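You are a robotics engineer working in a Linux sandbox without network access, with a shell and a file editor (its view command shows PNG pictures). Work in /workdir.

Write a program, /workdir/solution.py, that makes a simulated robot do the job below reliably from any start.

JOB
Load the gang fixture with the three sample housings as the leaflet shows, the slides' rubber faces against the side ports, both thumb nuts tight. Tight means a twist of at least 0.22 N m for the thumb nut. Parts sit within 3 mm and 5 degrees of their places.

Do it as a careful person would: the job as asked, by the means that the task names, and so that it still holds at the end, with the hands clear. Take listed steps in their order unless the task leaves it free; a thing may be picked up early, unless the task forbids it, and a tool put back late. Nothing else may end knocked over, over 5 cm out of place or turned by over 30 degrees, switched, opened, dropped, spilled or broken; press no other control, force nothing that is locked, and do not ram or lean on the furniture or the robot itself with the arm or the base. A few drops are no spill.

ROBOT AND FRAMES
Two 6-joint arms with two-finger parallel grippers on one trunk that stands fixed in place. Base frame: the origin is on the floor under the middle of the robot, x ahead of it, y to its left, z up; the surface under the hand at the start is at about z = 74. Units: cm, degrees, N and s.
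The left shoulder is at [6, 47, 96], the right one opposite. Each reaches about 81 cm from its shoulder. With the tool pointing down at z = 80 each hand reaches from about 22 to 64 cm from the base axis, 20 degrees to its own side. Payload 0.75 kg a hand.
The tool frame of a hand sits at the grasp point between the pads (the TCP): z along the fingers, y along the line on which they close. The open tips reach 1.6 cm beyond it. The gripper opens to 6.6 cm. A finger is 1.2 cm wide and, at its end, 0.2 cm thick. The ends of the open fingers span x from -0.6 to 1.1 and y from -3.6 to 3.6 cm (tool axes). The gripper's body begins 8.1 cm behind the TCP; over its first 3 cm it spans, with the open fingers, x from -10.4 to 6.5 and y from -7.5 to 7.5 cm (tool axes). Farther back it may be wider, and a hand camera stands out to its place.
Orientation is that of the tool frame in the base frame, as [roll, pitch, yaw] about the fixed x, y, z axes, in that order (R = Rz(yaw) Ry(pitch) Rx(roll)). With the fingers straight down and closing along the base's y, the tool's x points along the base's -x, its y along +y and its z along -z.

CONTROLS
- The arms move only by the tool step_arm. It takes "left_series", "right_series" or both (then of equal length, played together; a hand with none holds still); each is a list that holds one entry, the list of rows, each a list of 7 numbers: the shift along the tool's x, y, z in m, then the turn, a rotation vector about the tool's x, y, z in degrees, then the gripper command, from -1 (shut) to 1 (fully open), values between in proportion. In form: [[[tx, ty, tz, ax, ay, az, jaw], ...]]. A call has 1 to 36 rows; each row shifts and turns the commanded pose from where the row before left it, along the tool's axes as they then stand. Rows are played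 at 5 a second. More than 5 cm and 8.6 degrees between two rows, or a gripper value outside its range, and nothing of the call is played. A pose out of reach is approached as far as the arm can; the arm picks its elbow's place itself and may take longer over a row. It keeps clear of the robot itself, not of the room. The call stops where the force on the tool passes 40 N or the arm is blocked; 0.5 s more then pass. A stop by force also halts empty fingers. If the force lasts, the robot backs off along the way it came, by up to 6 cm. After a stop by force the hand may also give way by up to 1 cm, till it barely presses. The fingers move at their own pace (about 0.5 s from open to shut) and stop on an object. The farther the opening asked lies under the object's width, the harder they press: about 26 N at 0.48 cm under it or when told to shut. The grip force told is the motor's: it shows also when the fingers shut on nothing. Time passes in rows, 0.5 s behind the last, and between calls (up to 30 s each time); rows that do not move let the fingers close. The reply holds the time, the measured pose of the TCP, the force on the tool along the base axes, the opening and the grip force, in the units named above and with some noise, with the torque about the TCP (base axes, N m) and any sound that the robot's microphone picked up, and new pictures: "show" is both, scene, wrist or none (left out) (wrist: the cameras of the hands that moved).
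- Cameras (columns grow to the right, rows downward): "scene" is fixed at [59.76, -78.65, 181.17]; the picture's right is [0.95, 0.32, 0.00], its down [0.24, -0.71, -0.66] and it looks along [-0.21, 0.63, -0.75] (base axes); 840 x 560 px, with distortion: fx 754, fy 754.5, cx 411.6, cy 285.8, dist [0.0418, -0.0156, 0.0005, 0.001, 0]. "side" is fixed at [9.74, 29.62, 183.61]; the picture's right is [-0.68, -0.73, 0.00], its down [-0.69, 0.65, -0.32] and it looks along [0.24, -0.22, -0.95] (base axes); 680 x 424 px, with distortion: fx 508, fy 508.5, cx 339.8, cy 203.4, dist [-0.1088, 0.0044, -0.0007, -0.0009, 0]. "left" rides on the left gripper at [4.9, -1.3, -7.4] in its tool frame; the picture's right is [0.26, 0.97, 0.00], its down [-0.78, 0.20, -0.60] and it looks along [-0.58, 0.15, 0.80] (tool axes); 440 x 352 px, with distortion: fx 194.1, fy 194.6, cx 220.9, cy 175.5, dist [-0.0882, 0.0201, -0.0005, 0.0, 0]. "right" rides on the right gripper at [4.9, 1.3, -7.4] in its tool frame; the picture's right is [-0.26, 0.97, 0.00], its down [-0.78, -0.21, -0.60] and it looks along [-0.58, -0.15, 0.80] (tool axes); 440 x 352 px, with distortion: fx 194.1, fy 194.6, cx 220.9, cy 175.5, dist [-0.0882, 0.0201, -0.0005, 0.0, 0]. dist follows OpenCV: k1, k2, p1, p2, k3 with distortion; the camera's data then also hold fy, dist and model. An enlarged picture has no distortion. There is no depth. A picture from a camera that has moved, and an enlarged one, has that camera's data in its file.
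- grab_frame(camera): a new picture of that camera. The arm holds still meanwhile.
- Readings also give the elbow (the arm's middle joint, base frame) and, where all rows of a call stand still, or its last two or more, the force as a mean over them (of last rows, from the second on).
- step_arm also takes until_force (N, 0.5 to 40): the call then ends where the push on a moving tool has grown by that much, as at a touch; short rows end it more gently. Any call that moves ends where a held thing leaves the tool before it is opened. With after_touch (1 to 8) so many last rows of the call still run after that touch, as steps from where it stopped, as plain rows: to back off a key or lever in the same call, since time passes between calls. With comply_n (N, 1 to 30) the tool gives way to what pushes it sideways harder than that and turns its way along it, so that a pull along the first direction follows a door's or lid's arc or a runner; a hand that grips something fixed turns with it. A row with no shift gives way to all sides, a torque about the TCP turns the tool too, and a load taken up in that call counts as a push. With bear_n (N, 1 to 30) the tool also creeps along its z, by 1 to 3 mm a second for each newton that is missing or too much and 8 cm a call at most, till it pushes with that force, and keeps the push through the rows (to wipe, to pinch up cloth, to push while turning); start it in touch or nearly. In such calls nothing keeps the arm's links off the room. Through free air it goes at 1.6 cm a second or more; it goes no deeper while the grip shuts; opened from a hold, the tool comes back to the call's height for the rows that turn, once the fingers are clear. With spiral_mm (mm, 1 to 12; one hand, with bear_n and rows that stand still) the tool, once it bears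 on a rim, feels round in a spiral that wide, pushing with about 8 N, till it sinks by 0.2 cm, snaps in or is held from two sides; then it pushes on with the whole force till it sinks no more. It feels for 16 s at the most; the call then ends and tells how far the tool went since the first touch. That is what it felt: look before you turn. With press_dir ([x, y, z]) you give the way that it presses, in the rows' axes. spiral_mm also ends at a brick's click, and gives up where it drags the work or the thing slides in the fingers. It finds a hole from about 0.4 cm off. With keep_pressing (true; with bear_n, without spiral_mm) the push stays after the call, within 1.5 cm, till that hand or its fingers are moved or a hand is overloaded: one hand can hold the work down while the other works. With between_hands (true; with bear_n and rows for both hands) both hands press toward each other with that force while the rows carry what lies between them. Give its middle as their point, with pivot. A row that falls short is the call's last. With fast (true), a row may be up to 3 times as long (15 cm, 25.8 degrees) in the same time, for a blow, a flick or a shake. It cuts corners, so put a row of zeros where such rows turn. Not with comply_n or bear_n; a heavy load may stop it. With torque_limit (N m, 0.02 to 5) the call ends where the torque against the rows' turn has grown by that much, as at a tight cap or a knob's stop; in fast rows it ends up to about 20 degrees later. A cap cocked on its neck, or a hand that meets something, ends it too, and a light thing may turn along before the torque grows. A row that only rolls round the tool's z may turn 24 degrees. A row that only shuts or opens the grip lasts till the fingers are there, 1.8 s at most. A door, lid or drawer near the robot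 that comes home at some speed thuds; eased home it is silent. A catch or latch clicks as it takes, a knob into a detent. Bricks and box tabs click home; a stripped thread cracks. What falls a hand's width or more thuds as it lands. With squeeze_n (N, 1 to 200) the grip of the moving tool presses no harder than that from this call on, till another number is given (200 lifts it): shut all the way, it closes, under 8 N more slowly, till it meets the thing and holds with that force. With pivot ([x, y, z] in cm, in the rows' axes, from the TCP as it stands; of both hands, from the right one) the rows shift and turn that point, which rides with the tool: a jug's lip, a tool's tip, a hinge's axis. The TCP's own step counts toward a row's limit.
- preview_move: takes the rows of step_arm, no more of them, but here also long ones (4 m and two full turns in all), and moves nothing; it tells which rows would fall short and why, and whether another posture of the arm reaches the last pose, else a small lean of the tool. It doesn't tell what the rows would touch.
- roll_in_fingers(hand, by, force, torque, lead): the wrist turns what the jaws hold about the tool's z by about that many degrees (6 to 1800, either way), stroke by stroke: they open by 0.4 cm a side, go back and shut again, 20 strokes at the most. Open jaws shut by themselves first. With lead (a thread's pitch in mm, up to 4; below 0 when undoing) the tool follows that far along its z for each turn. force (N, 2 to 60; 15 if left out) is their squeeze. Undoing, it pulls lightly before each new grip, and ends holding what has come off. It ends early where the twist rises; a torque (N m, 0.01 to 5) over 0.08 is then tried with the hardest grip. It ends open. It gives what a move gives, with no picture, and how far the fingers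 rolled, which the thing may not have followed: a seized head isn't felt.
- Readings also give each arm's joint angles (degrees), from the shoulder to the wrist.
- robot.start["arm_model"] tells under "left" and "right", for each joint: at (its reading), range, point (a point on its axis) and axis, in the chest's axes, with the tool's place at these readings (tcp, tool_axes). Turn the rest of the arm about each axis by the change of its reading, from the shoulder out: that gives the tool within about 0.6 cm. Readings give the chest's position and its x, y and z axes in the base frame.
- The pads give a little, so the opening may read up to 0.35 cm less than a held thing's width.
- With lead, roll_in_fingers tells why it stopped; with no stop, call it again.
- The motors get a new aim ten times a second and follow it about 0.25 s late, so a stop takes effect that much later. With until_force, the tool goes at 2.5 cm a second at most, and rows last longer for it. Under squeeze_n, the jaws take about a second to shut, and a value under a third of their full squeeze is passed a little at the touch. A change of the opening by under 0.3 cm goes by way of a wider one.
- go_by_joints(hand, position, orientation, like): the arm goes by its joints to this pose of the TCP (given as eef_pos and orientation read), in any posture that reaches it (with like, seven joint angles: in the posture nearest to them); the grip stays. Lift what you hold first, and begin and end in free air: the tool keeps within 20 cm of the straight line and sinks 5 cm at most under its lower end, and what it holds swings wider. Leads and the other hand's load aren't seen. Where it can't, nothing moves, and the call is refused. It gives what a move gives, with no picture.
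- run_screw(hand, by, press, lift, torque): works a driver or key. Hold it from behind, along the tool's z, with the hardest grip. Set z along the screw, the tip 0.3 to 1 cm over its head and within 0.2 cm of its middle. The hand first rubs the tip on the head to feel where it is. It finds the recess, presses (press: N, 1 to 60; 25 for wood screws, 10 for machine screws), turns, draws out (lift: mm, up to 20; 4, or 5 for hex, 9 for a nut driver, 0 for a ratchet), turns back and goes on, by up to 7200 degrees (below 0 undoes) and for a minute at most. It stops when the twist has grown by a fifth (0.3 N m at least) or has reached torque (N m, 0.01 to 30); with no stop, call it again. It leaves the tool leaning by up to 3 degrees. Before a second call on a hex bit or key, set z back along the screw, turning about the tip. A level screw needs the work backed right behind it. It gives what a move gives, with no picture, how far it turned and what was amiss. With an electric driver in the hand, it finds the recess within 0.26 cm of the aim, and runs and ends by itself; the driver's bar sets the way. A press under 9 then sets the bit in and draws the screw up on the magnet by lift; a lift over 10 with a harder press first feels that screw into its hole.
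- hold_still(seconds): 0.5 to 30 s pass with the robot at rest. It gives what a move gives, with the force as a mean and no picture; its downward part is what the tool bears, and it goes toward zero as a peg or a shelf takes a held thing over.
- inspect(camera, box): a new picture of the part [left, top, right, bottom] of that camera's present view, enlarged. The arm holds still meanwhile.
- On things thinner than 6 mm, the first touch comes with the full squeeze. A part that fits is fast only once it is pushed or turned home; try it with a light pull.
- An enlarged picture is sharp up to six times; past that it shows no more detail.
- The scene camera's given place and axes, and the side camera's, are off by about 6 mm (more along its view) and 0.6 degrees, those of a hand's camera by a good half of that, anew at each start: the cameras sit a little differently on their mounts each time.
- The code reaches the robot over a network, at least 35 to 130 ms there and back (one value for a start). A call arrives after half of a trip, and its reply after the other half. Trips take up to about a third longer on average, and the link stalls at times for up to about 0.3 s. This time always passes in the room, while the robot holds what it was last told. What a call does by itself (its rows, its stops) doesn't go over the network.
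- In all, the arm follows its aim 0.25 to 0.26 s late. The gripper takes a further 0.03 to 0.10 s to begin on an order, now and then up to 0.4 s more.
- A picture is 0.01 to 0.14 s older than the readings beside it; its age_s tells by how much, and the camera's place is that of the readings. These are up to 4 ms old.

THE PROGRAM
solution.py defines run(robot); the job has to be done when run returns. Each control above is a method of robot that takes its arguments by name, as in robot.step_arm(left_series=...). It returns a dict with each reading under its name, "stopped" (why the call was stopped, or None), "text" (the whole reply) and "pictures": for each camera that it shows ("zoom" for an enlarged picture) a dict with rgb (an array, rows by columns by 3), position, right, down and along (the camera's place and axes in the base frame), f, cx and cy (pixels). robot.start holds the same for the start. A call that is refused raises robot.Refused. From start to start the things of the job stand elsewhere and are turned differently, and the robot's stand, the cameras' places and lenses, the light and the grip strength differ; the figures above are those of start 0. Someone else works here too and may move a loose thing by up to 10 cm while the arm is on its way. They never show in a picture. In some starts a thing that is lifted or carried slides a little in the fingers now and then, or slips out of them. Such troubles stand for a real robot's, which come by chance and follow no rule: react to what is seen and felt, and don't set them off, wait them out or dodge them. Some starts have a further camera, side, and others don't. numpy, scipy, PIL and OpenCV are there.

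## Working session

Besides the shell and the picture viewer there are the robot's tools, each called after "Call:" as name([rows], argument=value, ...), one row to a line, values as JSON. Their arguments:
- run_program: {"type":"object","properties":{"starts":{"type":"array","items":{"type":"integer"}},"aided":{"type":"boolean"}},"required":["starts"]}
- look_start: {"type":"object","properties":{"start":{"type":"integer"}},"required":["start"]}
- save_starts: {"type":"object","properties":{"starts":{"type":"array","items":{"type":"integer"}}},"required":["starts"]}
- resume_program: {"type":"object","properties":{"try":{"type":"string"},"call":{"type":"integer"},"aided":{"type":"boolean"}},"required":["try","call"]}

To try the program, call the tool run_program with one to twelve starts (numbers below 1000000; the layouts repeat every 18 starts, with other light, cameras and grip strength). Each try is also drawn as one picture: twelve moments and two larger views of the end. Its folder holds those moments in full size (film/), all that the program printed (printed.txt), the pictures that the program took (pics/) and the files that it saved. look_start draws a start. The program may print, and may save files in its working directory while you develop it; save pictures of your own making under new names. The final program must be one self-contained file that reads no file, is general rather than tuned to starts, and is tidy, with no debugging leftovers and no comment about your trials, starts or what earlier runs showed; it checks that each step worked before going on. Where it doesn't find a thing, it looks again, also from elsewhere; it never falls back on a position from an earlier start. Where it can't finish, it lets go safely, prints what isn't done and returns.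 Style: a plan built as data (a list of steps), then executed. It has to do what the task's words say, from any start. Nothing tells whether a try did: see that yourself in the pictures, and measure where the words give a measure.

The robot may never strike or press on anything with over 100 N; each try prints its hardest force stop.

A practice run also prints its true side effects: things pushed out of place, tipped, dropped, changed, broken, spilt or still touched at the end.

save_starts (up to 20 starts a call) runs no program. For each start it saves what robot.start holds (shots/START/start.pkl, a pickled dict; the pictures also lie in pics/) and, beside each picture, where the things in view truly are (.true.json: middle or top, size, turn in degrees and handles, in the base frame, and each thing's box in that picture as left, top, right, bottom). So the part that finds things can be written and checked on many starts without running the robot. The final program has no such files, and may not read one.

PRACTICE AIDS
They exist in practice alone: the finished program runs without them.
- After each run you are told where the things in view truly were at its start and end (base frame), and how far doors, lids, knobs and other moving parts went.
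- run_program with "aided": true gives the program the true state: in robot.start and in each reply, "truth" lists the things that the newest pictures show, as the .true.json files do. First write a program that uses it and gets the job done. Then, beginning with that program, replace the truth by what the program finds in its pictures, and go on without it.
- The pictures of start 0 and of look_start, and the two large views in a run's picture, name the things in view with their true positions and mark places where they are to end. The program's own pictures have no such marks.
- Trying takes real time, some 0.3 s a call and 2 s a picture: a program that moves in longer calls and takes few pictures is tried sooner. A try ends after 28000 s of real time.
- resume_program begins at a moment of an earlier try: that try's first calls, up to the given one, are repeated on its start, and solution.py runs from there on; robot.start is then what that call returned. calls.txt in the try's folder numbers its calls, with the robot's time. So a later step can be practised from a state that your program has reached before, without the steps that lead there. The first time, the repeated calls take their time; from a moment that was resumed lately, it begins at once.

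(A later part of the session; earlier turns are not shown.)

```bash
cd /workdir && cat src/e_arm.py src/f_hand.py
```

```text
# ---------------------------------------------------------------- the arms

class Trouble(Exception):
    """A step did not go as it should. The weight tells how much that speaks against trying again."""

    def __init__(self, text, weight=1):
        super().__init__(text)
        self.weight = weight


class Linkage:
    """An arm's kinematics. The joints are: swing, shoulder, elbow, forearm roll, wrist pitch, tool roll.

    `stand` is the pose of the robot's base frame. The readings are off from the truth; `errors` holds the
    present estimate of that: six joint offsets, a twist of the arm's base and a twist of its tool.
    """

    UPPER, FORE, HAND, CRANK = 30.594, 30.0, 19.97, 11.31
    LOW = np.array([-120, -1, 22, -150, 16, -170])
    HIGH = np.array([120, 67, 150, 150, 122, 170])
    DOUBT = np.r_[[2.5] * 6, 4, 4, 0.6, 0.3, 0.3, 3, [0.12] * 3, [0.4] * 3]

    def __init__(self, side):
        self.side, self.sign = side, (-1 if side == "left" else 1)
        self.shoulder = np.array([6.0, -47.0 * self.sign, 96.0])
        self.stand = pose([-50, -8, -74])
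        self.errors, self.doubt = np.zeros(18), np.diag(self.DOUBT ** 2)

    def read_pose(self, q):
        """The tool pose that the robot reads at these joint readings."""
        q = np.moveaxis(q, -1, 0)
        swing = rot_z(q[0])
        upper, fore = swing @ rot_y(q[1] + self.CRANK), swing @ rot_y(q[1] + q[2])
        R = fore @ rot_z(q[3]) @ rot_y(q[4]) @ rot_z(q[5])
        return pose(self.shoulder + (self.UPPER * upper + self.FORE * fore + self.HAND * R)[..., 2], R)

    def solve(self, T):
        wrist = T[..., :3, 3] - self.HAND * T[..., :3, 2] - self.shoulder
        span = np.linalg.norm(wrist, axis=-1)
        bend = np.arccos(np.clip((span ** 2 - self.UPPER ** 2 - self.FORE ** 2) / (2 * self.UPPER * self.FORE), -1, 1))
        lean = np.arccos(wrist[..., 2] / span) - np.arctan2(np.sin(bend), self.UPPER / self.FORE + np.cos(bend))
        swing, lean, bend = np.degrees([np.arctan2(wrist[..., 1], wrist[..., 0]), lean, bend])
        M = rot_y(-lean - bend) @ rot_z(-swing) @ T[..., :3, :3]
        hand = np.degrees([np.arctan2(M[..., 1, 2], M[..., 0, 2]), np.arccos(np.clip(M[..., 2, 2], -1, 1)),
                           np.arctan2(M[..., 2, 1], -M[..., 2, 0])])
        return np.stack([swing, lean - self.CRANK, bend + self.CRANK, *hand], -1)

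    def ends(self, errors):
        return self.stand @ twisted(pose(), errors[6:12], self.shoulder), twisted(pose(), errors[12:], np.zeros(3))

    def base(self):
        return shifted(self.stand, self.errors[6:9])

    def keep_elbow_within(self, y):
        """Limit the swing so that the elbow goes no farther to the left than this."""
        room = (y - apply(self.base(), self.shoulder)[1]) / self.UPPER
        if room < 1:
            self.HIGH = np.r_[np.degrees(np.arcsin(room)) - self.errors[0] - self.errors[11], self.HIGH[1:]]

    def true_pose(self, q, errors=None):
        errors = self.errors if errors is None else errors
        base, tool = self.ends(errors)
        return base @ self.read_pose(q + errors[:6]) @ tool

    def joints(self, T):
        """The joint readings at which the tool truly has these poses, and how many degrees the limits leave."""
        base, tool = self.ends(self.errors)
        q = self.solve(inverse(base) @ T @ inverse(tool)) - self.errors[:6]
        return q, np.minimum(q - self.LOW, self.HIGH - q).min(-1)

    def slopes(self, q, centre):
        """How each of the errors twists the tool about the centre."""
        D = np.array([self.true_pose(q, self.errors + 0.01 * e) for e in np.eye(18)]) @ inverse(self.true_pose(q))
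        twists = np.concatenate([(D @ np.r_[centre, 1])[..., :3] - centre, np.degrees(D[..., [2, 0, 1], [1, 2, 0]])], -1)
        return np.moveaxis(twists, 0, -1) / 0.01


def row_ends(start, end):
    """The poses by which rows lead from start to end: as a rule just the end, more where a row cannot go so far."""
    twist = twist_between(start, end, start[:3, 3])
    rolls = norm(twist[:3]) + norm(np.cross(twist[3:], start[:3, 2])) < 1e-4
    count = 1 + int(max(norm(twist[:3]) / 4.9, norm(twist[3:]) / (23 if rolls else 8.4)))
    return [twisted(start, twist * k / count, start[:3, 3]) for k in range(1, count)] + [end]


class Arm(Linkage):
    """Moves one arm. Friction gives most joints a dead band, which the aim has to cross before they follow."""

    OPEN = 6.6
    COARSE = np.array([0.16, 0.3, 0.45, 0, 0, 0.35])

    def __init__(self, robot, side):
        super().__init__(side)
        self.robot, self.opening = robot, self.OPEN
        self.sag, self.slack = np.array([0, -0.6, -0.3, 0, 0, 0]), np.zeros(6)
        self.take(robot.start)
        self.lose_step()

    def take(self, reply):
        """Joint readings, sharpened by the finer reading of the tool's place."""
        angles = np.delete(reply[self.side + "_joint angles"], 2) * [self.sign, 1, 1, self.sign, 1, self.sign]
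        places = self.read_pose(angles + np.vstack([np.zeros(6), 0.01 * np.eye(6)]))[:, :3, 3]
        J = (places[1:] - places[0]).T / 0.01
        self.q = angles + J.T @ np.linalg.solve(J @ J.T + 0.02 * np.eye(3), reply[self.side + "_eef_pos"] - places[0])
        self.reply, self.width, self.upthrust = reply, reply[self.side + "_width"], reply[self.side + "_contact_force"][2]

    @property
    def tool(self):
        return self.true_pose(self.q)

    def bands(self, q):
        reach = norm((self.read_pose(q)[:3, 3] - self.shoulder)[:2])
        return np.array([0.26, 0.0135 * reach, 0.36, 0.03, 0.03, 0.2])

    def play(self, aims, **options):
        """Send the aim through these joint readings."""
        poses, jaw = [self.command], float(np.clip(self.opening / 3.3 - 1, -1, 1))
        for T in self.read_pose(np.array(aims)):
            poses += row_ends(poses[-1], T)
        steps = inverse(poses[:-1]) @ poses[1:]
        rows = [[*np.r_[step[:3, 3] / 100, turn_of(step[:3, :3])].round(8).tolist(), jaw] for step in steps]
        for first in range(0, len(rows), 36):
            self.take(self.robot.step_arm(**{self.side + "_series": [rows[first:first + 36]]}, **options))
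            self.command = poses[:first + 37][-1]
            if self.reply["stopped"]:
                self.lose_step()
                raise Trouble(f"the {self.side} arm was stopped: {self.reply['stopped']}")
        self.aim = aims[-1]

    def lose_step(self):
        """Note that the robot has changed its aim by itself, to about where the arm is."""
        self.aim, self.slack = self.q + self.sag, np.zeros(6)
        self.command, self.in_step = self.read_pose(self.q), False

    def synchronise(self):
        """Set the robot's own aim to a known pose; in free air only."""
        self.aim, self.slack = np.clip(self.q + self.sag, self.LOW, self.HIGH), np.zeros(6)
        self.command = self.read_pose(self.aim)
        angles = Rotation.from_matrix(self.command[:3, :3]).as_euler("xyz", degrees=True)
        self.take(self.robot.go_by_joints(hand=self.side, position=self.command[:3, 3].tolist(), orientation=angles.tolist(),
                                          like=list(self.reply[self.side + "_joint angles"])))
        self.in_step = True

    def paced(self, way, pace):
        """Joint readings along the way, at most pace cm apart, with a gentle start and end."""
        way = np.asarray(way)
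        dense = np.vstack([np.linspace(a, b, 12, endpoint=False) for a, b in zip(way, way[1:])] + [way[-1]])
        poses = self.read_pose(dense)
        turns = np.linalg.norm(np.diff(poses[:, :3, :3], axis=0), axis=(1, 2)) * np.degrees(0.5 ** 0.5)
        rows = np.maximum(np.linalg.norm(np.diff(poses[:, :3, 3], axis=0), axis=1) / pace, turns / min(6.5, 4 * pace))
        rows = np.r_[0, np.cumsum(rows + 1e-9)]
        count = int(rows[-1] + 1) + 2 * (rows[-1] > 0.8)
        speeds = np.minimum(np.minimum(np.arange(count) + 1, count - np.arange(count)) / 2, 1)
        return np.stack([np.interp(np.cumsum(speeds) / speeds.sum() * rows[-1], rows, joint) for joint in dense.T], 1)

    def follow(self, way, pace=3.0, free=True, **options):
        """Move the joints themselves, not only their aim, through these readings."""
        way = np.array([self.q, *way])
        moving = np.ptp(way, axis=0) > 0
        aims, last = [], self.q
        for q in self.paced(way, pace):
            self.slack, last = np.clip(self.slack + (q - last) / 0.15, -1, 1), q
            aims.append(np.where(moving, q + self.sag + self.slack * self.bands(q), self.aim))
        self.play(aims, **options)
        if free:
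            self.sag = self.sag + 0.65 * moving * np.clip(way[-1] - self.q, -0.8, 0.8)

    def in_reach(self, T, tip):
        """The pose T, leaned about the tip by the little that may be needed to reach it."""
        point = apply(T, tip)
        axis = unit(np.cross(T[:3, 2], point - apply(self.base(), self.shoulder)))
        leans = np.arange(0, 4, 0.2)
        poses = np.array([twisted(T, np.r_[0, 0, 0, lean * axis], point) for lean in leans])
        return poses[(np.minimum(self.joints(poses)[1], 0.5) - 0.5 * leans).argmax()]

    def glide(self, T, tip, pace=1.0, **options):
        """Take a point of the tool straight to where it lies in pose T.

        Sticky joints that have little to do are left as they are, and the wrist makes up for them.
        """
        start = self.tool
        twist = twist_between(start, self.in_reach(T, tip), apply(start, tip))
        shares = np.linspace(0, 1, 2 + int(norm(twist[:3])))[1:]
        poses = np.array([twisted(start, share * twist, apply(start, tip)) for share in shares])
        way, spare = self.joints(poses)
        if spare[-1] < -3:
            raise Trouble(f"the {self.side} arm does not reach that far")
        still = abs(way - self.q).max(0) < self.COARSE
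        way[:, still] = self.q[still]
        for q, goal in zip(way, poses):
            places = (self.true_pose(q + np.vstack([np.zeros(6), 0.1 * np.eye(6)[3:5]])) @ np.r_[tip, 1])[:, :2]
            J = (places[1:] - places[0]).T / 0.1
            q[3:5] += J.T @ np.linalg.solve(J @ J.T + 0.002 * np.eye(2), apply(goal, tip)[:2] - places[0])
        self.follow(way, pace, **options)

    def miss(self, T, tip):
        return apply(T, tip) - apply(self.tool, tip)

    def sink(self, T, tip):
        """Glide down to a pose, and go on where the joints stop short of it."""
        for _ in range(3):
            self.glide(T, tip, 0.7)
            short = -self.miss(T, tip)[2]
            if short < 0.17:
                break
            log("      short", short, self.upthrust)
            if short > 0.6 and self.upthrust > 12:
                self.relax()
                raise Trouble(f"the {self.side} hand has met something")

    def relax(self, press=0.0):
        """Take back the aim, so that the hand presses on nothing, or just as if it had so much farther to sink."""
        self.slack, aim = np.zeros(6), self.q + self.sag + [0, press, 0, 0, 0, 0]
        self.play([(self.aim + aim) / 2, aim])

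    def roll(self, angle, rows, **options):
        """Turn the last joint alone to this reading."""
        self.play(np.linspace(self.aim, np.r_[self.aim[:5], angle], rows + 1)[1:], **options)

    def set_opening(self, width):
        self.opening = width
        self.play([self.aim])


class Hand(Arm):
    """An arm with its gripper and its camera, which calibrates itself on sightings of the fixture."""

    def __init__(self, robot, side):
        super().__init__(robot, side)
        self.lens = View(robot.grab_frame(camera=side)["pictures"][side])
        self.mount = self.nominal = inverse(self.read_pose(self.q)) @ self.lens.T
        self.sightings, self.table_colour, self.load = [], None, None
        self.rest = np.array([-15.0, 2, 90, 0, 88, -15])

    def fingers(self, width):
        return gripper(self.sign, round(width, 1)).fingers

    def holds(self):
        return self.load is not None and self.width > self.load.grip.width - 0.6

    def outline(self):
        """Points on the gripper and its load, in the tool frame."""
        shape = gripper(self.sign, round(max(self.width, self.opening), 1))
        load = [apply(self.load.held, self.load.kind.surface)] if self.load else []
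        return np.vstack([shape.tips[::3], shape.body, *load])

    def would_see(self, tools, points):
        """Which points the camera shows, past the open fingers, at each of these tool poses."""
        self.lens.T, self.lens.blockers = self.mount, self.fingers(self.OPEN)
        local = apply_each(inverse(tools), points)
        return self.lens.sees(local.reshape(-1, 3), 12).reshape(local.shape[:-1])

    def snap(self, points=None):
        """A new picture, enlarged around the points if any are given."""
        if points is None:
            view = View(self.robot.grab_frame(camera=self.side)["pictures"][self.side])
        else:
            self.lens.T, size = self.tool @ self.mount, self.lens.size
            pixels = np.clip(self.lens.project(points), 0, size)
            half = size / 2 * np.clip(1.1 * (np.ptp(pixels, axis=0) / size).max(), 1 / 6, 1)
            middle = np.clip((pixels.min(0) + pixels.max(0)) / 2, half, size - half)
            box = np.r_[middle - half, middle + half].round().astype(int).tolist()
            view = View(self.robot.inspect(camera=self.side, box=box)["pictures"]["zoom"])
        self.q = self.solve(view.T @ inverse(self.nominal))
        view.hand, view.q, view.width = self, self.q, self.width
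        return view

    def learn_mount(self, views):
        """Find the camera's true place on the gripper from where the pictures show the open fingers."""
        for view in views:
            view.T, view.blockers = self.nominal, Bulk()
        shifts = product((-0.75, -0.25, 0.25, 0.75), (-0.6, -0.2, 0.2, 0.6), (-0.8, 0, 0.8))
        fits = [fit_shape(views, finger_shape(), pose(), [0.3, 0.25, 0.45, 0.15, 0.15, 0.15], self.nominal[:3, 3], pose(shift))
                for shift in shifts]
        self.mount = inverse(max(fits, key=lambda fit: fit.merit).T) @ self.nominal

    def wobble(self, q, centre):
        """Covariance, as a twist about the centre, of the play in the arm that no calibration explains."""
        J = self.slopes(q, centre)
        return J * np.r_[0.03, 0.06, 0.06, 0.1, 0.1, 0.1, [0.0] * 6, [0.015] * 3, [0.04] * 3] ** 2 @ J.T

    def spread(self, q, centre):
        """Covariance of where the camera shows a thing that stands at the centre."""
        J = self.slopes(q, centre)
        return J @ self.doubt @ J.T + self.wobble(q, centre)

    def sight(self, view, fit):
        """Learn from a fit of the fixture in one picture."""
        noise = np.linalg.inv(fit.information + 1e-3 * np.eye(6)) + self.wobble(view.q, fit.centre)
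        self.sightings.append((view.q, inverse(fit.T) @ view.T, fit.centre, np.linalg.inv(noise)))
        self.calibrate()

    def calibrate(self):
        slopes = [self.slopes(q, centre) for q, _, centre, _ in self.sightings]
        for rounds in range(5):
            information = np.diag(self.DOUBT ** -2)
            pull = -information @ self.errors
            for J, (q, camera, centre, weight) in zip(slopes, self.sightings):
                miss = twist_between(self.true_pose(q) @ self.mount, camera, centre)
                weight = weight / (1 + (rounds > 1) * (miss @ weight @ miss) / 20)
                information, pull = information + J.T @ weight @ J, pull + J.T @ weight @ miss
            self.doubt = np.linalg.inv(information)
            self.errors = self.errors + self.doubt @ pull
```

```bash
cd /workdir && cat src/k_job.py src/i_moves.py
```

```text
# ---------------------------------------------------------------- the job

ORDER = [HOUSING, SLIDE, SLEEVE, NIPPLE, BAR, NUT]


class Loader(Handler):
    """Does the steps of the job. A step that meets with trouble can be begun again."""

    def __init__(self, robot):
        super().__init__(robot)
        self.robot, self.seats, self.due = robot, fixture_seats(), []

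    def loads(self):
        return [hand.load for hand in self.hands if hand.load]

    def easiest(self, things, stops):
        """The easiest carry of one of these things to one of these stops; None if there is none."""
        terrains = [self.terrain([thing]) for thing in things]
        carries = [Carry(hand, thing, stops, terrain) for thing, terrain in zip(things, terrains) for hand in self.hands]
        return min((carry for carry in carries if np.isfinite(carry.cost)), key=lambda carry: carry.cost, default=None)

    def plan_carry(self, things, goals):
        """The first carry on the easiest way of one of these things to one of the goals."""
        kind, seat = things[0].kind, goals[0].seat
        carry = self.easiest(things, goals)
        if carry and carry.cost < 9 + goals[0].onward:
            return carry
        spare = [Stop(other.T, other) for other in self.seats.values()
                 if seat and not kind.small and other.kind is kind and other is not seat and not other.thing]
        for group in [things] + [[thing] for thing in things if len(things) > 1]:
            terrain = self.terrain(group if len(group) == 1 else ())
            carry = self.easiest(group, rate_stops(self.hands, kind, goals, spare + table_stops(kind, group, terrain), terrain))
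            if carry:
                return carry
        return None

    def move(self, carry):
        log("   carry", carry.hand.side, carry.thing.kind.name, carry.thing.T[:3, 3], "to", carry.stop.seat and carry.stop.seat.name, carry.target[:3, 3], "sweep", carry.stop.sweep, "tilt", round(angle_between(carry.grip.T[:3, 2], -UP)), "yaw", round(heading(carry.grip.T[:3, 1])), "w", carry.grip.width, "cost", float(carry.cost), "t", carry.hand.reply["t"])
        if carry.thing.held is None:
            self.pick(carry)
        self.put(carry)

    def terrain_at_turn(self, thing):
        """What will stand in the way when it is a thing's turn to be loaded."""
        before = ORDER[:ORDER.index(thing.kind)]
        loaded = sum((seat.kind.shape.bulk.at(seat.T) for seat in self.seats.values() if seat.kind in before), self.room())
        return Terrain(self.bulk([thing] + [other for other in self.things if other.kind in before]) + loaded)

    def set_out(self, thing):
        """Put a thing on the table where it is easy to take to a seat; says whether there is a way to."""
        goals = [Stop(seat.T, seat) for seat in self.seats.values() if seat.kind is thing.kind]
        places = table_stops(thing.kind, [thing], self.terrain([thing]))
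        rated = rate_stops(self.hands, thing.kind, goals, places, self.terrain_at_turn(thing))
        carry = self.easiest([thing], rated[len(goals):])
        if carry:
            self.move(carry)
        return bool(carry)

    def rake(self, thing):
        """Push a thing that no hand can grip to where one can; says whether there is a way to."""
        goals = rake_stops(self.hands, thing, self.terrain([thing]), self.terrain_at_turn(thing)) if thing.kind.size < 12 else []
        slides = [slide for slide in self.all(SLIDE) if slide is not thing and slide.T[2, 2] > 0.9]
        slides = [slide for slide in slides if not slide.seat] or slides
        for _ in range(4):
            carry = self.plan_carry(slides, goals) if goals and slides else None
            if carry is None:
                return False
            slides, thing.missing = [carry.thing], carry.stop.sweep is not None
            self.move(carry)
            if thing.missing:
                thing.T, thing.mishaps = shifted(thing.T, carry.stop.sweep), 0
                self.recover()
                return True
        return False

    def fetch(self, *kinds):
        """Set out, within easy reach, those things that the loaded fixture would be in the way of."""
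        things = self.loads() + [thing for kind in kinds for thing in self.all(kind) if thing.held is None]
        for thing in things * 5:
            if thing in things:
                later = self.terrain_at_turn(thing)
                cost = min(stop_costs(hand, thing.kind, thing.kind.grips, [Stop(thing.T)], later).min() for hand in self.hands)
                if thing.held is None and cost < (2.2 if thing.kind is BAR else 5) or self.set_out(thing):
                    things.remove(thing)
                else:
                    self.rake(thing)

    def stand_up(self, slide):
        """Stand a fallen slide on the table, and see where its rubber is."""
        for _ in range(4):
            if slide.held is None and abs(slide.T[2, 2]) > 0.9:
                return self.look_for_rubber(slide)
            carry = self.plan_carry([slide], [Stop(T) for T in free_places(SLIDE, pose(), self.terrain([slide]), 400)])
            if carry is None:
                break
            self.move(carry)
        raise Trouble("no way to stand a slide up")

    def fill(self, seat):
        """Bring a thing to a seat, or, if none can be gripped, at least within reach."""
        things = self.loads() or [thing for thing in self.all(seat.kind) if not (thing.seat and thing.seat.thing is thing)]
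        if things[0].kind is not seat.kind:
            return self.set_out(things[0])
        for thing in things:
            if thing.kind is SLIDE and thing.surety < Thing.SURE:
                self.stand_up(thing)
        for _ in range(5):
            carry = self.plan_carry(things, [Stop(seat.T, seat)])
            if carry is None:
                if any(self.rake(thing) for thing in things if thing.held is None):
                    return
                if self.loads():
                    raise Trouble(f"no way to put the {seat.kind.name} down")
                raise min(things, key=lambda thing: thing.T[2, 2]).lost("cannot be gripped where it seems to be")
            things = [carry.thing]
            self.move(carry)
            if seat.thing:
                return

    def load(self, name):
        """Fill the seat of that name, after any earlier one that has been emptied."""
        if self.seats[name] not in self.due:
            self.due.append(self.seats[name])
        for _ in range(6):
            empty = [seat for seat in self.due if not seat.thing]
            if not empty:
                return
            self.fill(empty[0])
        raise Trouble(f"the {name} is not in its seat")

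    def tighten(self, name):
        """Turn a nut till it has taken the full torque in a slow stroke."""
        self.load(name)
        nut = self.seats[name].thing
        hand, angle = nut.wrench.hand, 110
        hand.opening = hand.OPEN
        self.hover(hand, nut.wrench.tool, 4.0)
        while (free := self.turn_nut(nut, angle)) or angle > 110:
            angle = 2 * Wrench.SPAN if free else 110
            if nut.wrench.turns > 12:
                raise nut.lost("does not get tight")
        self.leave_nut(nut)
        if nut.wrench.turns < 4:
            raise Trouble(f"the {name} binds")
        print(f"The {name} takes {Wrench.TORQUE} N m after {nut.wrench.turns:.1f} turns.")

    def calibrate_hand(self, number):
        self.calibrate(self.hands[number])

    def park(self):
        for hand in self.hands:
            self.travel_alone(hand, hand.rest)

    def back_off(self, hand):
        """Let go of what is not the hand's load, and rise clear of all things."""
        hand.relax()
        if hand.load and not hand.holds():
            hand.load.T = hand.tool @ hand.load.held
            print(hand.load.lost("has left the fingers"))
            hand.load = None
        if not hand.load and hand.opening == 0:
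            hand.set_opening(min(hand.width + PLAY, hand.OPEN))
        gap = self.terrain([hand.load]).gaps(hand.tool, hand.outline(), 1)[0]
        if gap < 1:
            self.rise(hand, hand.tool, min(max(-gap, 1.5), 10))

    def recover(self):
        for hand in self.hands:
            self.back_off(hand)
        for thing in self.things:
            if thing.missing:
                for load in self.loads():
                    self.set_out(load)
                seats = [seat for seat in self.due if seat.kind is thing.kind and not seat.thing]
                self.search(thing, seats)
                for seat in seats:
                    off = thing.T[:3, 3] - seat.T[:3, 3]
                    if norm(off[:2]) < 1 and off[2] > -1.4:
                        thing.seat, seat.thing = seat, (thing if thing.wrench and off[2] < 0 else None)

    def do(self, step, *arguments):
        """Do a step of the plan, and say whether it worked in the end. A fit or a plan that cannot be computed is trouble too."""
        troubles = 0
        while troubles < 11:
            try:
                if troubles:
                    self.recover()
                step(self, *arguments)
                return True
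            except (Trouble, self.robot.Refused, ValueError, cv2.error) as trouble:
                print(f"{step.__name__}: {trouble}")
                troubles += getattr(trouble, "weight", 1)
        return False

    def give_up(self):
        """Put down what the hands hold, and take them out of the way."""
        for thing in self.loads():
            carry = self.easiest([thing], table_stops(thing.kind, [thing], self.terrain([thing])))
            if carry:
                self.hover(carry.hand, carry.target @ inverse(thing.held), 4.0)
                self.set_down(carry.hand, carry.target)
        self.park()


PLAN = [
    (Loader.calibrate_hand, 0), (Loader.calibrate_hand, 1), (Loader.survey,),
    (Loader.fetch, BAR), (Loader.fetch, SLEEVE, NIPPLE), (Loader.fetch, NUT),
    *[(Loader.load, f"{place} housing") for place in ("right", "middle", "left")],
    *[(Loader.load, f"{place} slide") for place in ("middle", "left", "right")],
    *[(Loader.load, f"{place} sleeve") for place in ("left", "middle", "right")],
    *[(Loader.load, f"{place} nipple") for place in ("left", "middle", "right")],
    (Loader.load, "bar"), (Loader.load, "right nut"), (Loader.load, "left nut"),
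    *[(Loader.tighten, f"{place} nut") for place in ("left", "right", "left", "right")],
    (Loader.park,),
]


def run(robot):
    loader = Loader(robot)
    for number, step in enumerate(PLAN):
        if not loader.do(*step):
            for thing in loader.things:
                thing.missing = False
            loader.do(Loader.give_up)
            print("Not done:", "; ".join(" ".join([step.__name__, *map(str, what)]) for step, *what in PLAN[number:]))
            return
    print("The fixture is loaded and both nuts are tight.")


# ---------------------------------------------------------------- seats, and the way of a thing to its seat

class Seat:
    """A place for a thing, on the fixture or on the thing in another seat.

    entry is how high the thing is when it begins to enter, and marks are its points that have to be in line then.
    lead is how far toward +x it had best go on the lower and on the upper part of its way down, and lean
    by how many degrees its foot is best swung that way for the last slot.
    """

    def __init__(self, name, kind, offset, entry, under=None, marks=((0, 0, 0),), lead=(0, 0), lean=0):
        self.name, self.kind, self.offset, self.entry, self.under = name, kind, pose(offset), entry, under
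        self.marks, self.lead, self.lean = np.array(marks, float), lead, lean
        self.entered, self.thing = 1.9 if kind is SLIDE else min(0.77, entry - 0.05), None

    @property
    def T(self):
        if self.under is None:
            return self.offset
        return (self.under.thing or self.under).T @ self.offset

    def way(self, tool, height):
        """The pose of the tool, given as it will be in the end, when the thing is still so high over its place."""
        tool = shifted(tool, np.interp(height, (4.5, 6.5), self.lead) * X + height * UP)
        lean = self.lean * np.interp(height, (0.6, 1.8, 3.2, 4.2), (0, -1, -1, 0))
        return twisted(tool, np.r_[0, 0, 0, lean * Y], apply(self.T, self.entry * UP))

    def next_nudge(self, nudge, height, attempt):
        """How far to aim off after a thing has stuck. A slide's height tells on what: side port, back wall or guides."""
        if self.kind is not SLIDE:
            return 0.12 * np.array([0 * X, X, -X, Y, -Y, 0 * X, 0 * X])[attempt]
        if height > 4.8:
            return nudge + 0.22 * np.sign(height - 6.9) * X
        return nudge * X + Y * (height > 3.2) * (-nudge[1] if nudge[1] > 0 else 0.25 - nudge[1])


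def fixture_seats():
    seats = []
    for name, y in zip(("left", "middle", "right"), NESTS):
        nest = Seat(f"{name} housing", HOUSING, (-1.5, y, FLOOR), 1.75, marks=(-4 * X, 6 * X), lead=(-0.1, -0.1))
        port = Seat(f"{name} sleeve", SLEEVE, PORT - 0.84 * UP, 0.84, nest)
        seats += [nest, Seat(f"{name} slide", SLIDE, (6.65, y, FLOOR), 8.95, lead=(-0.1, 0.1), lean=3), port,
                  Seat(f"{name} nipple", NIPPLE, 0.64 * UP, 1.21, port)]
    seats.append(Seat("bar", BAR, (PORT_X, 0, PLATE + 11.03), 2.25, marks=np.outer(STUDS, Y)))
    seats += [Seat(f"{name} nut", NUT, (PORT_X, y, STUD_TOP - 0.2), 0.2) for name, y in zip(("left", "right"), STUDS)]
    return {seat.name: seat for seat in seats}


class Stop:
    """Where a thing may be brought, a seat or a place on the table, and what its further way would cost.

    With a sweep, the thing is not let go of there, but drawn that far over the table as a rake.
    """

    def __init__(self, T, seat=None, onward=0.0, sweep=None):
        self.T, self.seat, self.onward, self.sweep = T, seat, onward, sweep
        self.rise = 0.7 + (seat.entry if seat else 2.5 * (T[2, 3] > 0.3))


def stop_costs(hand, kind, grips, stops, terrain):
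    """The cost of each grip at each stop, with the thing turned in the best of its equal ways; the table's edge adds to it."""
    poses, rises = np.array([stop.T for stop in stops]), np.array([stop.rise for stop in stops])
    costs = grip_costs(hand, kind, grips, poses, rises, terrain).min(1)
    swept = [k for k, stop in enumerate(stops) if stop.sweep is not None]
    for share in (0.5, 1) if swept else ():
        further = shifted(poses[swept], [share * stops[k].sweep for k in swept])
        costs[swept] = np.maximum(costs[swept], grip_costs(hand, kind, grips, further, rises[swept], terrain).min(1))
    topple = 4 * abs(poses[:, 0, 0]) * (kind is SLIDE)
    costs += 0.25 * np.maximum(TABLE_EDGE + 8 + topple - (poses @ np.r_[kind.shape.middle, 1])[:, 0], 0)[:, None]
    return np.where(np.outer([bool(stop.seat) for stop in stops], [grip.loose for grip in grips]), np.inf, costs)


def rake_stops(hands, thing, terrain, later):
    """Ways to push a thing over the table, with an upright slide, to or toward where it can be gripped now or later."""
    kind, middle, stops = thing.kind, thing.middle * (X + Y), []
    outline, foot = (thing.corners - middle) * (X + Y), grid([[-1, -2.6], [1.1, 2.7]], 0.4)
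    ways = (circle(36) * np.arange(2, 27, 3)[:, None, None]).reshape(-1, 3)
    ways = ways[terrain.gaps(pose(middle + np.linspace(0 * ways, ways, 24)), 0.6 * outline, 0)[0].min(0) > -0.05]
    if not len(ways):
        return []
    rest = kind.rests[1] if kind is NIPPLE else shifted(thing.T, -middle)
    apart, outcomes = np.linalg.norm(ways[:, None] - ways, axis=2), []
    for yaw in (0,) if kind.small and rest[2, 2] ** 2 > 0.9 else (0, 60, 120):
        ends = [Stop(T) for T in pose(middle + ways, rot_z(yaw)) @ rest]
        costs = np.min([stop_costs(hand, kind, kind.grips, ends, each).min(1) for hand in hands for each in (terrain, later)], 0)
        outcomes.append(np.minimum(costs, 6 + (np.minimum(costs, 99) + 0.7 * apart).min(1)))
    near = apart < np.minimum(3.3, 0.5 * np.linalg.norm(ways, axis=1, keepdims=True))
    for way, cost in zip(ways, near @ np.mean(outcomes, 0) / near.sum(1)):
        for skew, aside, flip in box_corners(both_ways(0, 10, 20), both_ways(0, 0.7, 1.3), (0, 180)):
            R = rot_z(heading(way) + skew)
            T = pose(middle + R @ [(outline @ R[:, 0]).min() - 1.3, aside, 0], R @ rot_z(flip))
            level = max(0.7, 0.12 - terrain.gaps(shifted(T, np.linspace(0 * way, way, 24)), foot, 0)[0].min())
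            adrift = abs(0.7 * np.radians(skew) * norm(way) + aside)
            if adrift < 2 and level < min(PLATE + 0.3, thing.corners[:, 2].max() - 0.5):
                onward = 2 * cost + 0.15 * norm(way) + abs(aside) + adrift ** 2 + 4 * (level - 0.7)
                stops.append(Stop(shifted(T, level * UP), onward=onward, sweep=way + 0.7 * unit(way)))
    return sorted(stops, key=lambda stop: stop.onward)[:900]


def table_stops(kind, things, terrain):
    """Free places for such things to stand upright, or, if one of them does not, also to lie on their side."""
    fallen = any(thing.T[2, 2] < 0.9 for thing in things)
    rests = kind.rests[:1] + [rest for rest in kind.rests[1:3] if fallen and abs(rest[2, 2]) < 0.5]
    return [Stop(T) for rest in rests for T in free_places(kind, rest, terrain, 900 // max(len(kind.symmetries), 2))]


def rate_stops(hands, kind, goals, relays, terrain):
    """Work out what it costs to get from each relay stop, by further ones if need be, to one of the goals."""
    stops = goals + relays
    costs = np.hstack([stop_costs(hand, kind, kind.grips, stops, terrain) for hand in hands])
    tolls = np.array([6 + 2 * (kind is SLIDE and not stop.seat) for stop in relays])
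    onward = np.r_[[stop.onward for stop in goals], tolls * np.inf]
    for _ in range(3):
        onward[len(goals):] = tolls + (costs + (costs + onward[:, None]).min(0)).min(1)[len(goals):]
    for stop, cost in zip(stops, onward):
        stop.onward = cost
    return [stop for stop in stops if np.isfinite(stop.onward)]


class Carry:
    """The easiest way for a hand to bring a thing to one of these stops."""

    def __init__(self, hand, thing, stops, terrain):
        self.hand, self.thing, self.cost, kind = hand, thing, np.inf, thing.kind
        if thing.held is None:
            costs = partial(grip_costs, hand, kind, poses=[thing.T], rises=[Stop(thing.T, thing.seat).rise], terrain=terrain)
            grips, first = kind.grips, costs(kind.grips)[0]
            if np.isinf(first).all() and thing.mishaps < 3 and not thing.seat:
                grips, first = kind.odd_grips, costs(kind.odd_grips)[0]
            first += np.random.default_rng(thing.mishaps).uniform(0, thing.mishaps, first.shape)
        else:
            grips, first = [thing.grip], np.array([[0 if hand.load is thing else np.inf]])
        usable = [g for g in np.argsort(first.min(0))[:len(kind.grips)] if np.isfinite(first[:, g]).any()]
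        if usable and stops:
            costs = stop_costs(hand, kind, [grips[g].settled for g in usable], stops, terrain)
            costs += first.min(0)[usable] + [[stop.onward] for stop in stops]
            stop, g = np.unravel_index(costs.argmin(), costs.shape)
            self.cost, self.stop, self.grip = costs.min(), stops[stop], grips[usable[g]]
            self.pick = thing.T @ kind.symmetries[first[:, usable[g]].argmin()] @ self.grip.T
            last = grip_costs(hand, kind, [self.grip.settled], [self.stop.T], [self.stop.rise], terrain)
            self.target = self.stop.T @ kind.symmetries[last.argmin()]
```

```bash
cd /workdir && cat src/j_skills.py
```

```text
# ---------------------------------------------------------------- picking up and putting down

# How far off a thing may lie, as a twist: first as a rule, then after a mishap.
ON_TABLE = [(0.3, 0.3, 0.12, 0.25, 0.25, 2), (0.8, 0.8, 0.2, 0.5, 0.5, 6)]
IN_FINGERS = [(0.15, 0.08, 0.15, 0.3, 0.4, 0.8), (0.5, 0.15, 0.5, 1.2, 1.0, 1.6)]
JUST_PUT = [(0.2, 0.2, 0.15, 0.7, 0.7, 1.5), (0.5, 0.3, 0.5, 4, 7, 2)]
PERCHED = [(0.2, 0.2, 0.2, 1.0, 1.0, 1.5), (0.45, 0.45, 0.5, 4, 4, 2)]
IN_SLOT = [(0.2, 0.2, 0.2, 0.5, 0.6, 1), (0.3, 0.3, 1.5, 0.8, 1.5, 1)]
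ON_FIXTURE = [(0.15, 0.15, 0.1, 0.2, 0.2, 0.25), (0.4, 0.4, 0.25, 0.25, 0.25, 0.3)]


def above(hand, T, height, spare=0.5):
    """A tool pose above T, drawn in toward the shoulder where the joints haven't so many degrees to spare."""
    inward, shifts = unit((apply(hand.base(), hand.shoulder) - T[:3, 3]) * (X + Y)), np.arange(0, 6, 0.3)
    poses = shifted(T, height * UP + np.outer(shifts, inward))
    left = hand.joints(poses)[1]
    return poses[(10 * np.minimum(left, 0.5) + np.minimum(left, spare) - 3 * shifts).argmax()]


def displacement(kind, A, B):
    """How far, in cm and degrees, a thing in pose B lies from pose A."""
    turns = [norm(turn_of(R.T @ B[:3, :3])) for R in (A @ kind.symmetries)[:, :3, :3]]
    angle = angle_between(A[:3, 2], B[:3, 2]) if len(turns) > 2 else min(turns)
    return norm(apply(A, kind.shape.middle) - apply(B, kind.shape.middle)), angle


class Wrench:
    """A hand as it stands to turn one nut: with its fingertips clear of the bar, and its wrist turned back."""

    LEVEL, SPAN, TORQUE = STUD_TOP + 0.58, 165, 0.3

    def __init__(self, hand, tool):
        self.hand, self.turns = hand, 0.0
        self.tool = tool @ pose(R=rot_z(-self.SPAN - hand.joints(tool)[0][5]))

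    def stroke(self, end):
        """Turn the wrist to this reading; says whether it got there before the torque rose."""
        hand, begin = self.hand, self.hand.q[5]
        try:
            hand.roll(end, 36, torque_limit=self.TORQUE)
        except Trouble:
            if "torque" not in hand.reply["stopped"]:
                raise
        self.turns += (hand.q[5] - begin) / 360
        log("      stroke", hand.q[5] - begin, self.turns, hand.tool[:3, 3], hand.reply[hand.side + "_ft_torque"][2], hand.width, hand.reply["stopped"] and "STOP")
        return not hand.reply["stopped"]


class Handler(Bench):
    """Picks things up and puts them down, by sight."""

    def close_up(self, hand, points):
        """A new picture, enlarged on these points."""
        view = hand.snap((points[:, None] + box_corners(*[(-0.5, 0.5)] * 3)).reshape(-1, 3))
        view.focus = (points.min(0) + points.max(0)) / 2
        if hand.load:
            hand.load.T = hand.tool @ hand.load.held
        return view

    def right_way_round(self, thing, view, expected):
        """The pose expected of a small thing or, if the pictures so far speak against that, the one turned end over end."""
        shape = thing.kind.shape
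        radii = np.linalg.norm(shape.corners[:, :2], axis=1)
        poses = expected, expected @ end_over(2 * shape.corners[radii > 0.97 * radii.max(), 2].mean())
        this, other = (fit_shape([view], shape, T, [0.3, 0.3, 0.3, 3, 3, 3], tries=100).share for T in poses)
        log("      ends", thing.surety, this, other)
        evidence = thing.surety + (this - other) * (max(this, other) > 0.5)
        thing.surety = abs(evidence)
        return poses[int(evidence < 0)]

    def locate(self, thing, view, spreads, expected, shape=None):
        """The fit of a thing in a picture, near to the pose expected; None if there is no good one."""
        centre, axes, hunt, sure = view.focus, np.eye(6), hunt_shape, 0.73
        self.expose([view], [thing])
        if thing.kind.small and thing.surety < Thing.SURE:
            expected = self.right_way_round(thing, view, expected)
        if thing.held is not None:
            tool = view.hand.tool
            centre, axes = apply(tool, thing.grip.pad), np.kron(np.eye(2), tool[:3, :3])
            hunt, sure = partial(swing_shape, turns=np.outer(SWINGS, tool[:3, 1])), sure + (thing.kind is SLIDE)
        elif spreads is PERCHED:
            hunt = swing_shape
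        near, *far = [axes * np.square(deviations) @ axes.T for deviations in spreads]
        task = [view], shape or thing.kind.shape, expected
        fit = fit_shape(*task, near, centre, tries=100).tempered(view)
        log("      look", view.number, thing.kind.name, 0, twist_between(expected, fit.T, centre), fit.share, int(fit.count), float(fit.surprise()))
        if far and (fit.share < sure or fit.surprise() > 10):
            other = hunt(*task, *far, centre).tempered(view)
            log("      look", view.number, thing.kind.name, 1, twist_between(expected, other.T, centre), other.share, int(other.count), float(other.surprise()))
            if other.merit > fit.merit + (max(0.08 * fit.count, 14) if fit.surprise() < 10 else -0.04 * fit.count):
                fit = other
        view.fitted = thing.kind.name, expected, fit.T, view.blockers
        if len(thing.kind.symmetries) > 2:
            fit.T = fit.T @ pose(R=rot_z(-heading((inverse(expected) @ fit.T)[:, 0])))
        if fit.share > max(0.45, thing.kind.small * (0.62 - 0.05 * thing.blurs)) and fit.count > 20:
            return fit
        thing.blurs += 1
        return None

    def confirm(self, hand, thing):
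        """See exactly where a thing lies."""
        spreads = PERCHED if thing.kind.small and thing.middle[2] > 4.5 else ON_TABLE
        seen = self.locate(thing, self.close_up(hand, thing.corners), spreads, thing.T)
        if not seen:
            raise thing.lost("is not where it was")
        turned, thing.T = seen.T[:3, 2] @ thing.T[:3, 2] < 0, seen.T
        if turned:
            raise Trouble(f"a {thing.kind.name} lies the other way round")

    def hover(self, hand, T, height):
        """Go to above a pose, with the elbow well bent: the camera's place is known best so."""
        self.travel(hand, hand.joints(above(hand, T, height, 11))[0])

    def rise(self, hand, T, clear):
        """Go straight up from T till clear, and some way on."""
        hand.glide(shifted(T, clear * UP), np.zeros(3), 1.2)
        hand.glide(above(hand, T, clear + 2.5, 9), np.zeros(3), 2.0)

    def line_up(self, hand, T, marks, tolerance):
        """Bring these points of the tool to where they lie in pose T. Sticky joints follow best on the way down."""
        tip = marks.mean(0)
        for _ in range(5):
            hand.glide(above(hand, T, 1.0), tip, 1.2)
            hand.sink(T, tip)
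            misses = hand.miss(T, marks)
            log("      line up", misses.ravel())
            if np.linalg.norm(misses[:, :2], axis=1).max() < tolerance and abs(misses[:, 2].mean()) < 0.2 + tolerance / 2:
                break

    def pick(self, carry):
        """Grip a thing and lift it."""
        hand, thing, grip = carry.hand, carry.thing, carry.grip
        thing.T, hand.opening = carry.pick @ inverse(grip.T), grip.width + PLAY
        height = max(4.5, thing.corners[:, 2].max() + 3 - carry.pick[2, 3])
        self.hover(hand, carry.pick, height)
        self.confirm(hand, thing)
        tool, aside, thing.mishaps = thing.T @ grip.T, grip.standoff * thing.T[:3, 2], thing.mishaps + 1
        if norm(hand.miss(tool, grip.pad)[:2] + aside[:2]) > 0.4:
            hand.glide(above(hand, shifted(tool, aside), height - 1.5), grip.pad, 1.5)
        self.line_up(hand, shifted(tool, aside), grip.pad[None], 0.22)
        if grip.standoff:
            hand.glide(tool, grip.pad, 0.3, free=False)
        hand.set_opening(0.0)
        log("      width", hand.width, grip.width, hand.miss(tool, grip.pad))
        if abs(hand.width - grip.width + 0.1) > 0.4:
            hand.set_opening(grip.width + PLAY)
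            raise thing.lost("was missed")
        clear = Stop(thing.T, thing.seat).rise
        if thing.seat:
            thing.seat.thing = thing.seat = None
        hand.load, thing.grip, thing.mishaps = thing, grip.settled, 0
        thing.held = shifted(inverse(thing.grip.T), hand.miss(tool, grip.pad) @ hand.tool[:3, :3] * [1, 0, 1])
        self.rise(hand, tool, clear)

    def check_hold(self, hand, leeway=1.0):
        """See how the thing lies in the fingers. Unless that is about as planned, the way on has to be planned anew."""
        thing = hand.load
        thing.T = hand.tool @ thing.held
        if not hand.holds():
            raise Trouble(f"the fingers have shut on the {thing.kind.name}")
        view = self.close_up(hand, thing.corners)
        seen = self.locate(thing, view, IN_FINGERS, thing.T)
        if seen:
            thing.T, thing.held = seen.T, inverse(hand.tool) @ seen.T
            off, angle = displacement(thing.kind, inverse(thing.grip.T), thing.held)
            if off > 0.55 * leeway or angle > 5 * leeway:
                thing.grip = thing.grip.changed(inverse(thing.held), angle > 12)
                raise Trouble(f"the {thing.kind.name} has slid in the fingers")
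        elif not thing.grip.loose:
            thing.grip = thing.grip.changed(thing.grip.T, True)
            raise Trouble(f"the {thing.kind.name} is not seen in the fingers")

    def look_at_seat(self, hand, seat, error):
        """A picture of a seat, and how the hand's reckoning displaces things there: as given, unless it shows that."""
        size = 3.0 if seat.under or seat.kind is NUT else 9.0
        around = box_corners((-size, size), (-size, size), (0, size))
        view = self.close_up(hand, (apply(seat.T, seat.marks)[:, None] + around).reshape(-1, 3))
        seen = self.locate(self.things[0], view, ON_FIXTURE, pose())
        error = seen.T if seen and seen.count > 45 else error
        if seat.under:
            base = seat.under.thing
            seen = self.locate(base, view, ON_FIXTURE[:1], error @ base.T, PORT_RIM if base.kind is HOUSING else None)
            error = seen.T @ inverse(base.T) if seen and seen.count > 45 else error
        return view, error

    def lower(self, hand, seat, tool, tip):
        """Lower the hand toward this pose, a little at a time, as far as it goes; gives the height that is left."""
        height, step, unloaded = -hand.miss(tool, tip)[2], 0.9, hand.upthrust
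        while height > 0.1 and step < 1.8:
            level, last = seat.way(tool, height), height
            if norm(hand.miss(level, tip)) > 0.17 and step < 1 and not (seat.lean and height < 3.2):
                hand.glide(level, tip, 0.6, free=False)
                log("      trim", hand.miss(tool, tip))
            hand.glide(seat.way(tool, max(height, 0.5) - step), tip, 0.6, free=height > 5.5)
            height = -hand.miss(tool, tip)[2]
            log("      insert", step, hand.miss(tool, tip), hand.reply[hand.side + "_contact_force"])
            step = 0.9 if height < last - 0.2 else step + 0.4
            if hand.upthrust > unloaded + 4.5 and (step > 1 or height < seat.entered):
                break
        return height

    def rub(self, hand, seat, tool, tip, radii, aim):
        """Go round in circles with a light push, till the thing has sunk to the height aimed at; gives its height."""
        for offset in np.vstack([radius * circle(6) for radius in radii]):
            height = -hand.miss(tool, tip)[2]
            log("      rub", offset, hand.miss(tool, tip), hand.reply[hand.side + "_contact_force"])
            if height <= aim:
                break
            hand.glide(shifted(tool, offset + (height - 0.4) * UP), tip, 0.3, free=False)
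        return self.lower(hand, seat, tool, tip)

    def insert(self, hand, seat, target):
        """Lower the thing in the hand into its seat at this pose; gives the height at which it stuck, if any.

        A slide that sticks at its last and narrowest slot is lifted a little and tried with other turns.
        """
        thing = hand.load
        tool, marks = target @ inverse(thing.held), apply(thing.held, seat.marks)
        tip = marks.mean(0)
        if norm(hand.miss(tool, tip)[:2]) > 0.6:
            hand.glide(above(hand, tool, seat.entry + 2.9), tip, 1.5)
        self.line_up(hand, seat.way(tool, seat.entry + 0.35), marks, 0.1 + 0.05 * (len(marks) > 1))
        height = self.lower(hand, seat, tool, tip)
        for lean, yaw in ((0.7, 1.7), (1.4, -1.7), (2.1, 3.4), (2.8, -3.4)):
            if seat.lean and seat.entered < height < 3.2:
                log("      peck", lean, yaw)
                turned = twisted(tool, np.r_[0, 0, 0, 0, -lean, yaw], apply(target, seat.entry * UP))
                hand.glide(seat.way(turned, 3.3), tip, 0.6, free=False)
                height = self.lower(hand, seat, turned, tip)
        if seat.kind is BAR and height > seat.entered:
            height = self.rub(hand, seat, tool, tip, (0.3, 0.55, 0.8, 0.8), seat.entered)
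        if seat.kind is SLEEVE and height > 0.4:
            height = self.rub(hand, seat, tool, tip, (0.12, 0.25, 0.35), 0.3)
        if height <= seat.entered:
            return None
        hand.relax()
        self.rise(hand, tool, seat.entry + 0.7)
        return height

    def let_go(self, hand):
        thing = hand.load
        hand.relax()
        hand.set_opening(thing.grip.width + PLAY)
        thing.T, thing.held, hand.load = hand.tool @ thing.held, None, None
        self.rise(hand, hand.tool, max(2.0, thing.corners[:, 2].max() + 0.5 - hand.tool[2, 3]))

    def set_down(self, hand, target):
        """Put the thing in the hand on the table, and see where it rests. The place counts as blocked unless it gets there."""
        thing = hand.load
        tool, foot = target @ inverse(thing.held), thing.held[:3, 3]
        self.things.append(Thing(BLOCKED, pose(apply(target, thing.kind.shape.middle) * (X + Y))))
        self.line_up(hand, shifted(tool, 0.5 * UP), foot[None], 0.5)
        for depth in (0.15, 0.45, 0.8):
            hand.glide(shifted(tool, -depth * UP), foot, 0.4, free=False)
            log("      set down", hand.miss(tool, foot))
            if hand.miss(tool, foot)[2] > -0.15:
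                break
        if hand.miss(tool, foot)[2] < -0.6:
            raise Trouble(f"the {thing.kind.name} has met something")
        self.things.pop()
        self.let_go(hand)
        thing.T = target
        self.confirm(hand, thing)

    def sweep(self, hand, stop):
        """Lower the slide in the hand to just over the table, and draw it along."""
        tool, foot = stop.T @ inverse(hand.load.held), hand.load.held[:3, 3]
        self.line_up(hand, shifted(tool, 3.3 * UP), foot[None], 0.3)
        hand.sink(tool, foot)
        for share in (0.3, 0.65, 1):
            hand.glide(shifted(tool, share * stop.sweep), foot, 0.35)
            log("      sweep", hand.miss(shifted(tool, share * stop.sweep), foot))
        hand.glide(shifted(tool, stop.sweep - 0.6 * unit(stop.sweep)), foot, 0.35)
        self.rise(hand, hand.tool, 3.5)

    def check_seated(self, hand, thing, seat, target, error):
        """See whether a thing that was let go of sits in its seat; in doubt, with a second look."""
        hand.set_opening(hand.OPEN)
        for look in range(2):
            if look:
                self.hover(hand, hand.tool, 3.0)
            thing.T, thing.seat = target, seat
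            view, error = self.look_at_seat(hand, seat, error)
            if thing.kind is SLIDE:
                view = self.close_up(hand, apply(target, box_corners((-1, 1), (-2.5, 2.5), (7, 13.5))))
            spreads = PERCHED if thing.kind.small else IN_SLOT if thing.kind is SLIDE else JUST_PUT
            seen = self.locate(thing, view, spreads, error @ target)
            if seen:
                thing.T = inverse(error) @ seen.T
                off, angle = displacement(thing.kind, target, thing.T)
                log("      put off", off, angle)
                if off < 0.3 + 0.05 * seat.entry and angle < min(5, 45 / thing.kind.size):
                    thing.T, thing.surety, seat.thing = seat.T, Thing.SURE, thing
                    return
        if not seen:
            raise thing.lost("is not where it was put")

    def peek(self, hand, tool):
        """How far a hand must stand back from over a seat to see it past the small thing that it holds."""
        back, ray = -unit(tool[:3, 0] * (X + Y)), tool[:3, :3] @ (hand.load.held - hand.mount)[:3, 3]
        return back * max(0, 3.0 + 3.5 * (ray @ back) / ray[2]) * hand.load.kind.small

    def put(self, carry):
        """Bring the thing in the hand to its stop."""
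        hand, thing, stop, seat = carry.hand, carry.thing, carry.stop, carry.stop.seat
        nudge = np.zeros(3)
        for attempt in range(7):
            tool = carry.target @ inverse(thing.held)
            back = self.peek(hand, tool) * bool(seat)
            self.hover(hand, shifted(tool, back), stop.rise + 2.8)
            self.check_hold(hand)
            if seat is None:
                return self.set_down(hand, carry.target) if stop.sweep is None else self.sweep(hand, stop)
            error = self.look_at_seat(hand, seat, pose())[1]
            target = shifted(error @ carry.target, nudge)
            height = self.insert(hand, seat, target)
            if height:
                nudge = seat.next_nudge(nudge, height, attempt)
            elif seat.kind is not NUT:
                if seat.kind is SLIDE:
                    self.check_hold(hand, 2.5)
                self.let_go(hand)
                return self.check_seated(hand, thing, seat, carry.target, error)
            elif self.start_thread(hand, seat, target):
                return self.run_down(thing)
        thing.grip.cost += 4
        thing.grip = thing.grip.changed(thing.grip.T, True)
        raise Trouble(f"the {seat.name} does not go in")

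    def start_thread(self, hand, seat, target):
        """Press the nut in the hand on its stud and turn it; says whether it has stayed down on the thread."""
        nut, tool, begin = hand.load, target @ inverse(hand.load.held), hand.aim[5]
        nut.wrench = Wrench(hand, pose(target[:3, 3] * (X + Y) + Wrench.LEVEL * UP, tool[:3, :3]) @ pose(-nut.grip.pad))
        for press in (0.6, 1.1, 1.6):
            hand.relax(press)
            nut.wrench.turns = 0.0
            nut.wrench.stroke(Wrench.SPAN)
            miss = hand.miss(tool, nut.held[:3, 3])
            log("      thread", press, miss, hand.upthrust)
            aside = norm(miss[:2]) > 0.42
            if miss[2] > -0.2 and not aside:
                hand.relax()
                nut.T, nut.held, hand.load, nut.seat, seat.thing = seat.T, None, None, seat, nut
                return True
            hand.roll(begin - 10, 16)
            if aside:
                break
        hand.relax()
        self.rise(hand, tool, 1.0)
        return False

    def run_down(self, nut):
        """Turn a nut most of the way down its stud."""
        while nut.wrench.turns < 4.4:
            if not self.turn_nut(nut, 2 * Wrench.SPAN):
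                raise Trouble(f"the {nut.seat.name} binds")
        self.leave_nut(nut)

    def turn_nut(self, nut, angle):
        """Grip a nut anew and turn it; says whether it went all that way."""
        wrench, hand = nut.wrench, nut.wrench.hand
        hand.set_opening(hand.OPEN)
        hand.roll(-Wrench.SPAN, 16)
        for change in (0, -0.3, -0.3, 0.9):
            wrench.tool = shifted(wrench.tool, change * UP)
            tool = shifted(wrench.tool, -0.035 * min(wrench.turns, 7) * UP)
            for _ in range(4):
                miss = hand.miss(tool, nut.grip.pad)
                if norm(miss[:2]) < 0.22 and abs(miss[2]) < 0.24:
                    break
                self.line_up(hand, tool, nut.grip.pad[None], 0.22)
            hand.set_opening(0.0)
            if abs(hand.width - nut.grip.width) < 0.4:
                return wrench.stroke(angle - Wrench.SPAN)
            log("      nut width", hand.width, miss)
            hand.set_opening(hand.OPEN)
        raise nut.lost("is not on its stud")

    def leave_nut(self, nut):
        hand = nut.wrench.hand
        hand.set_opening(hand.OPEN)
        self.rise(hand, hand.tool, 2.0)
```

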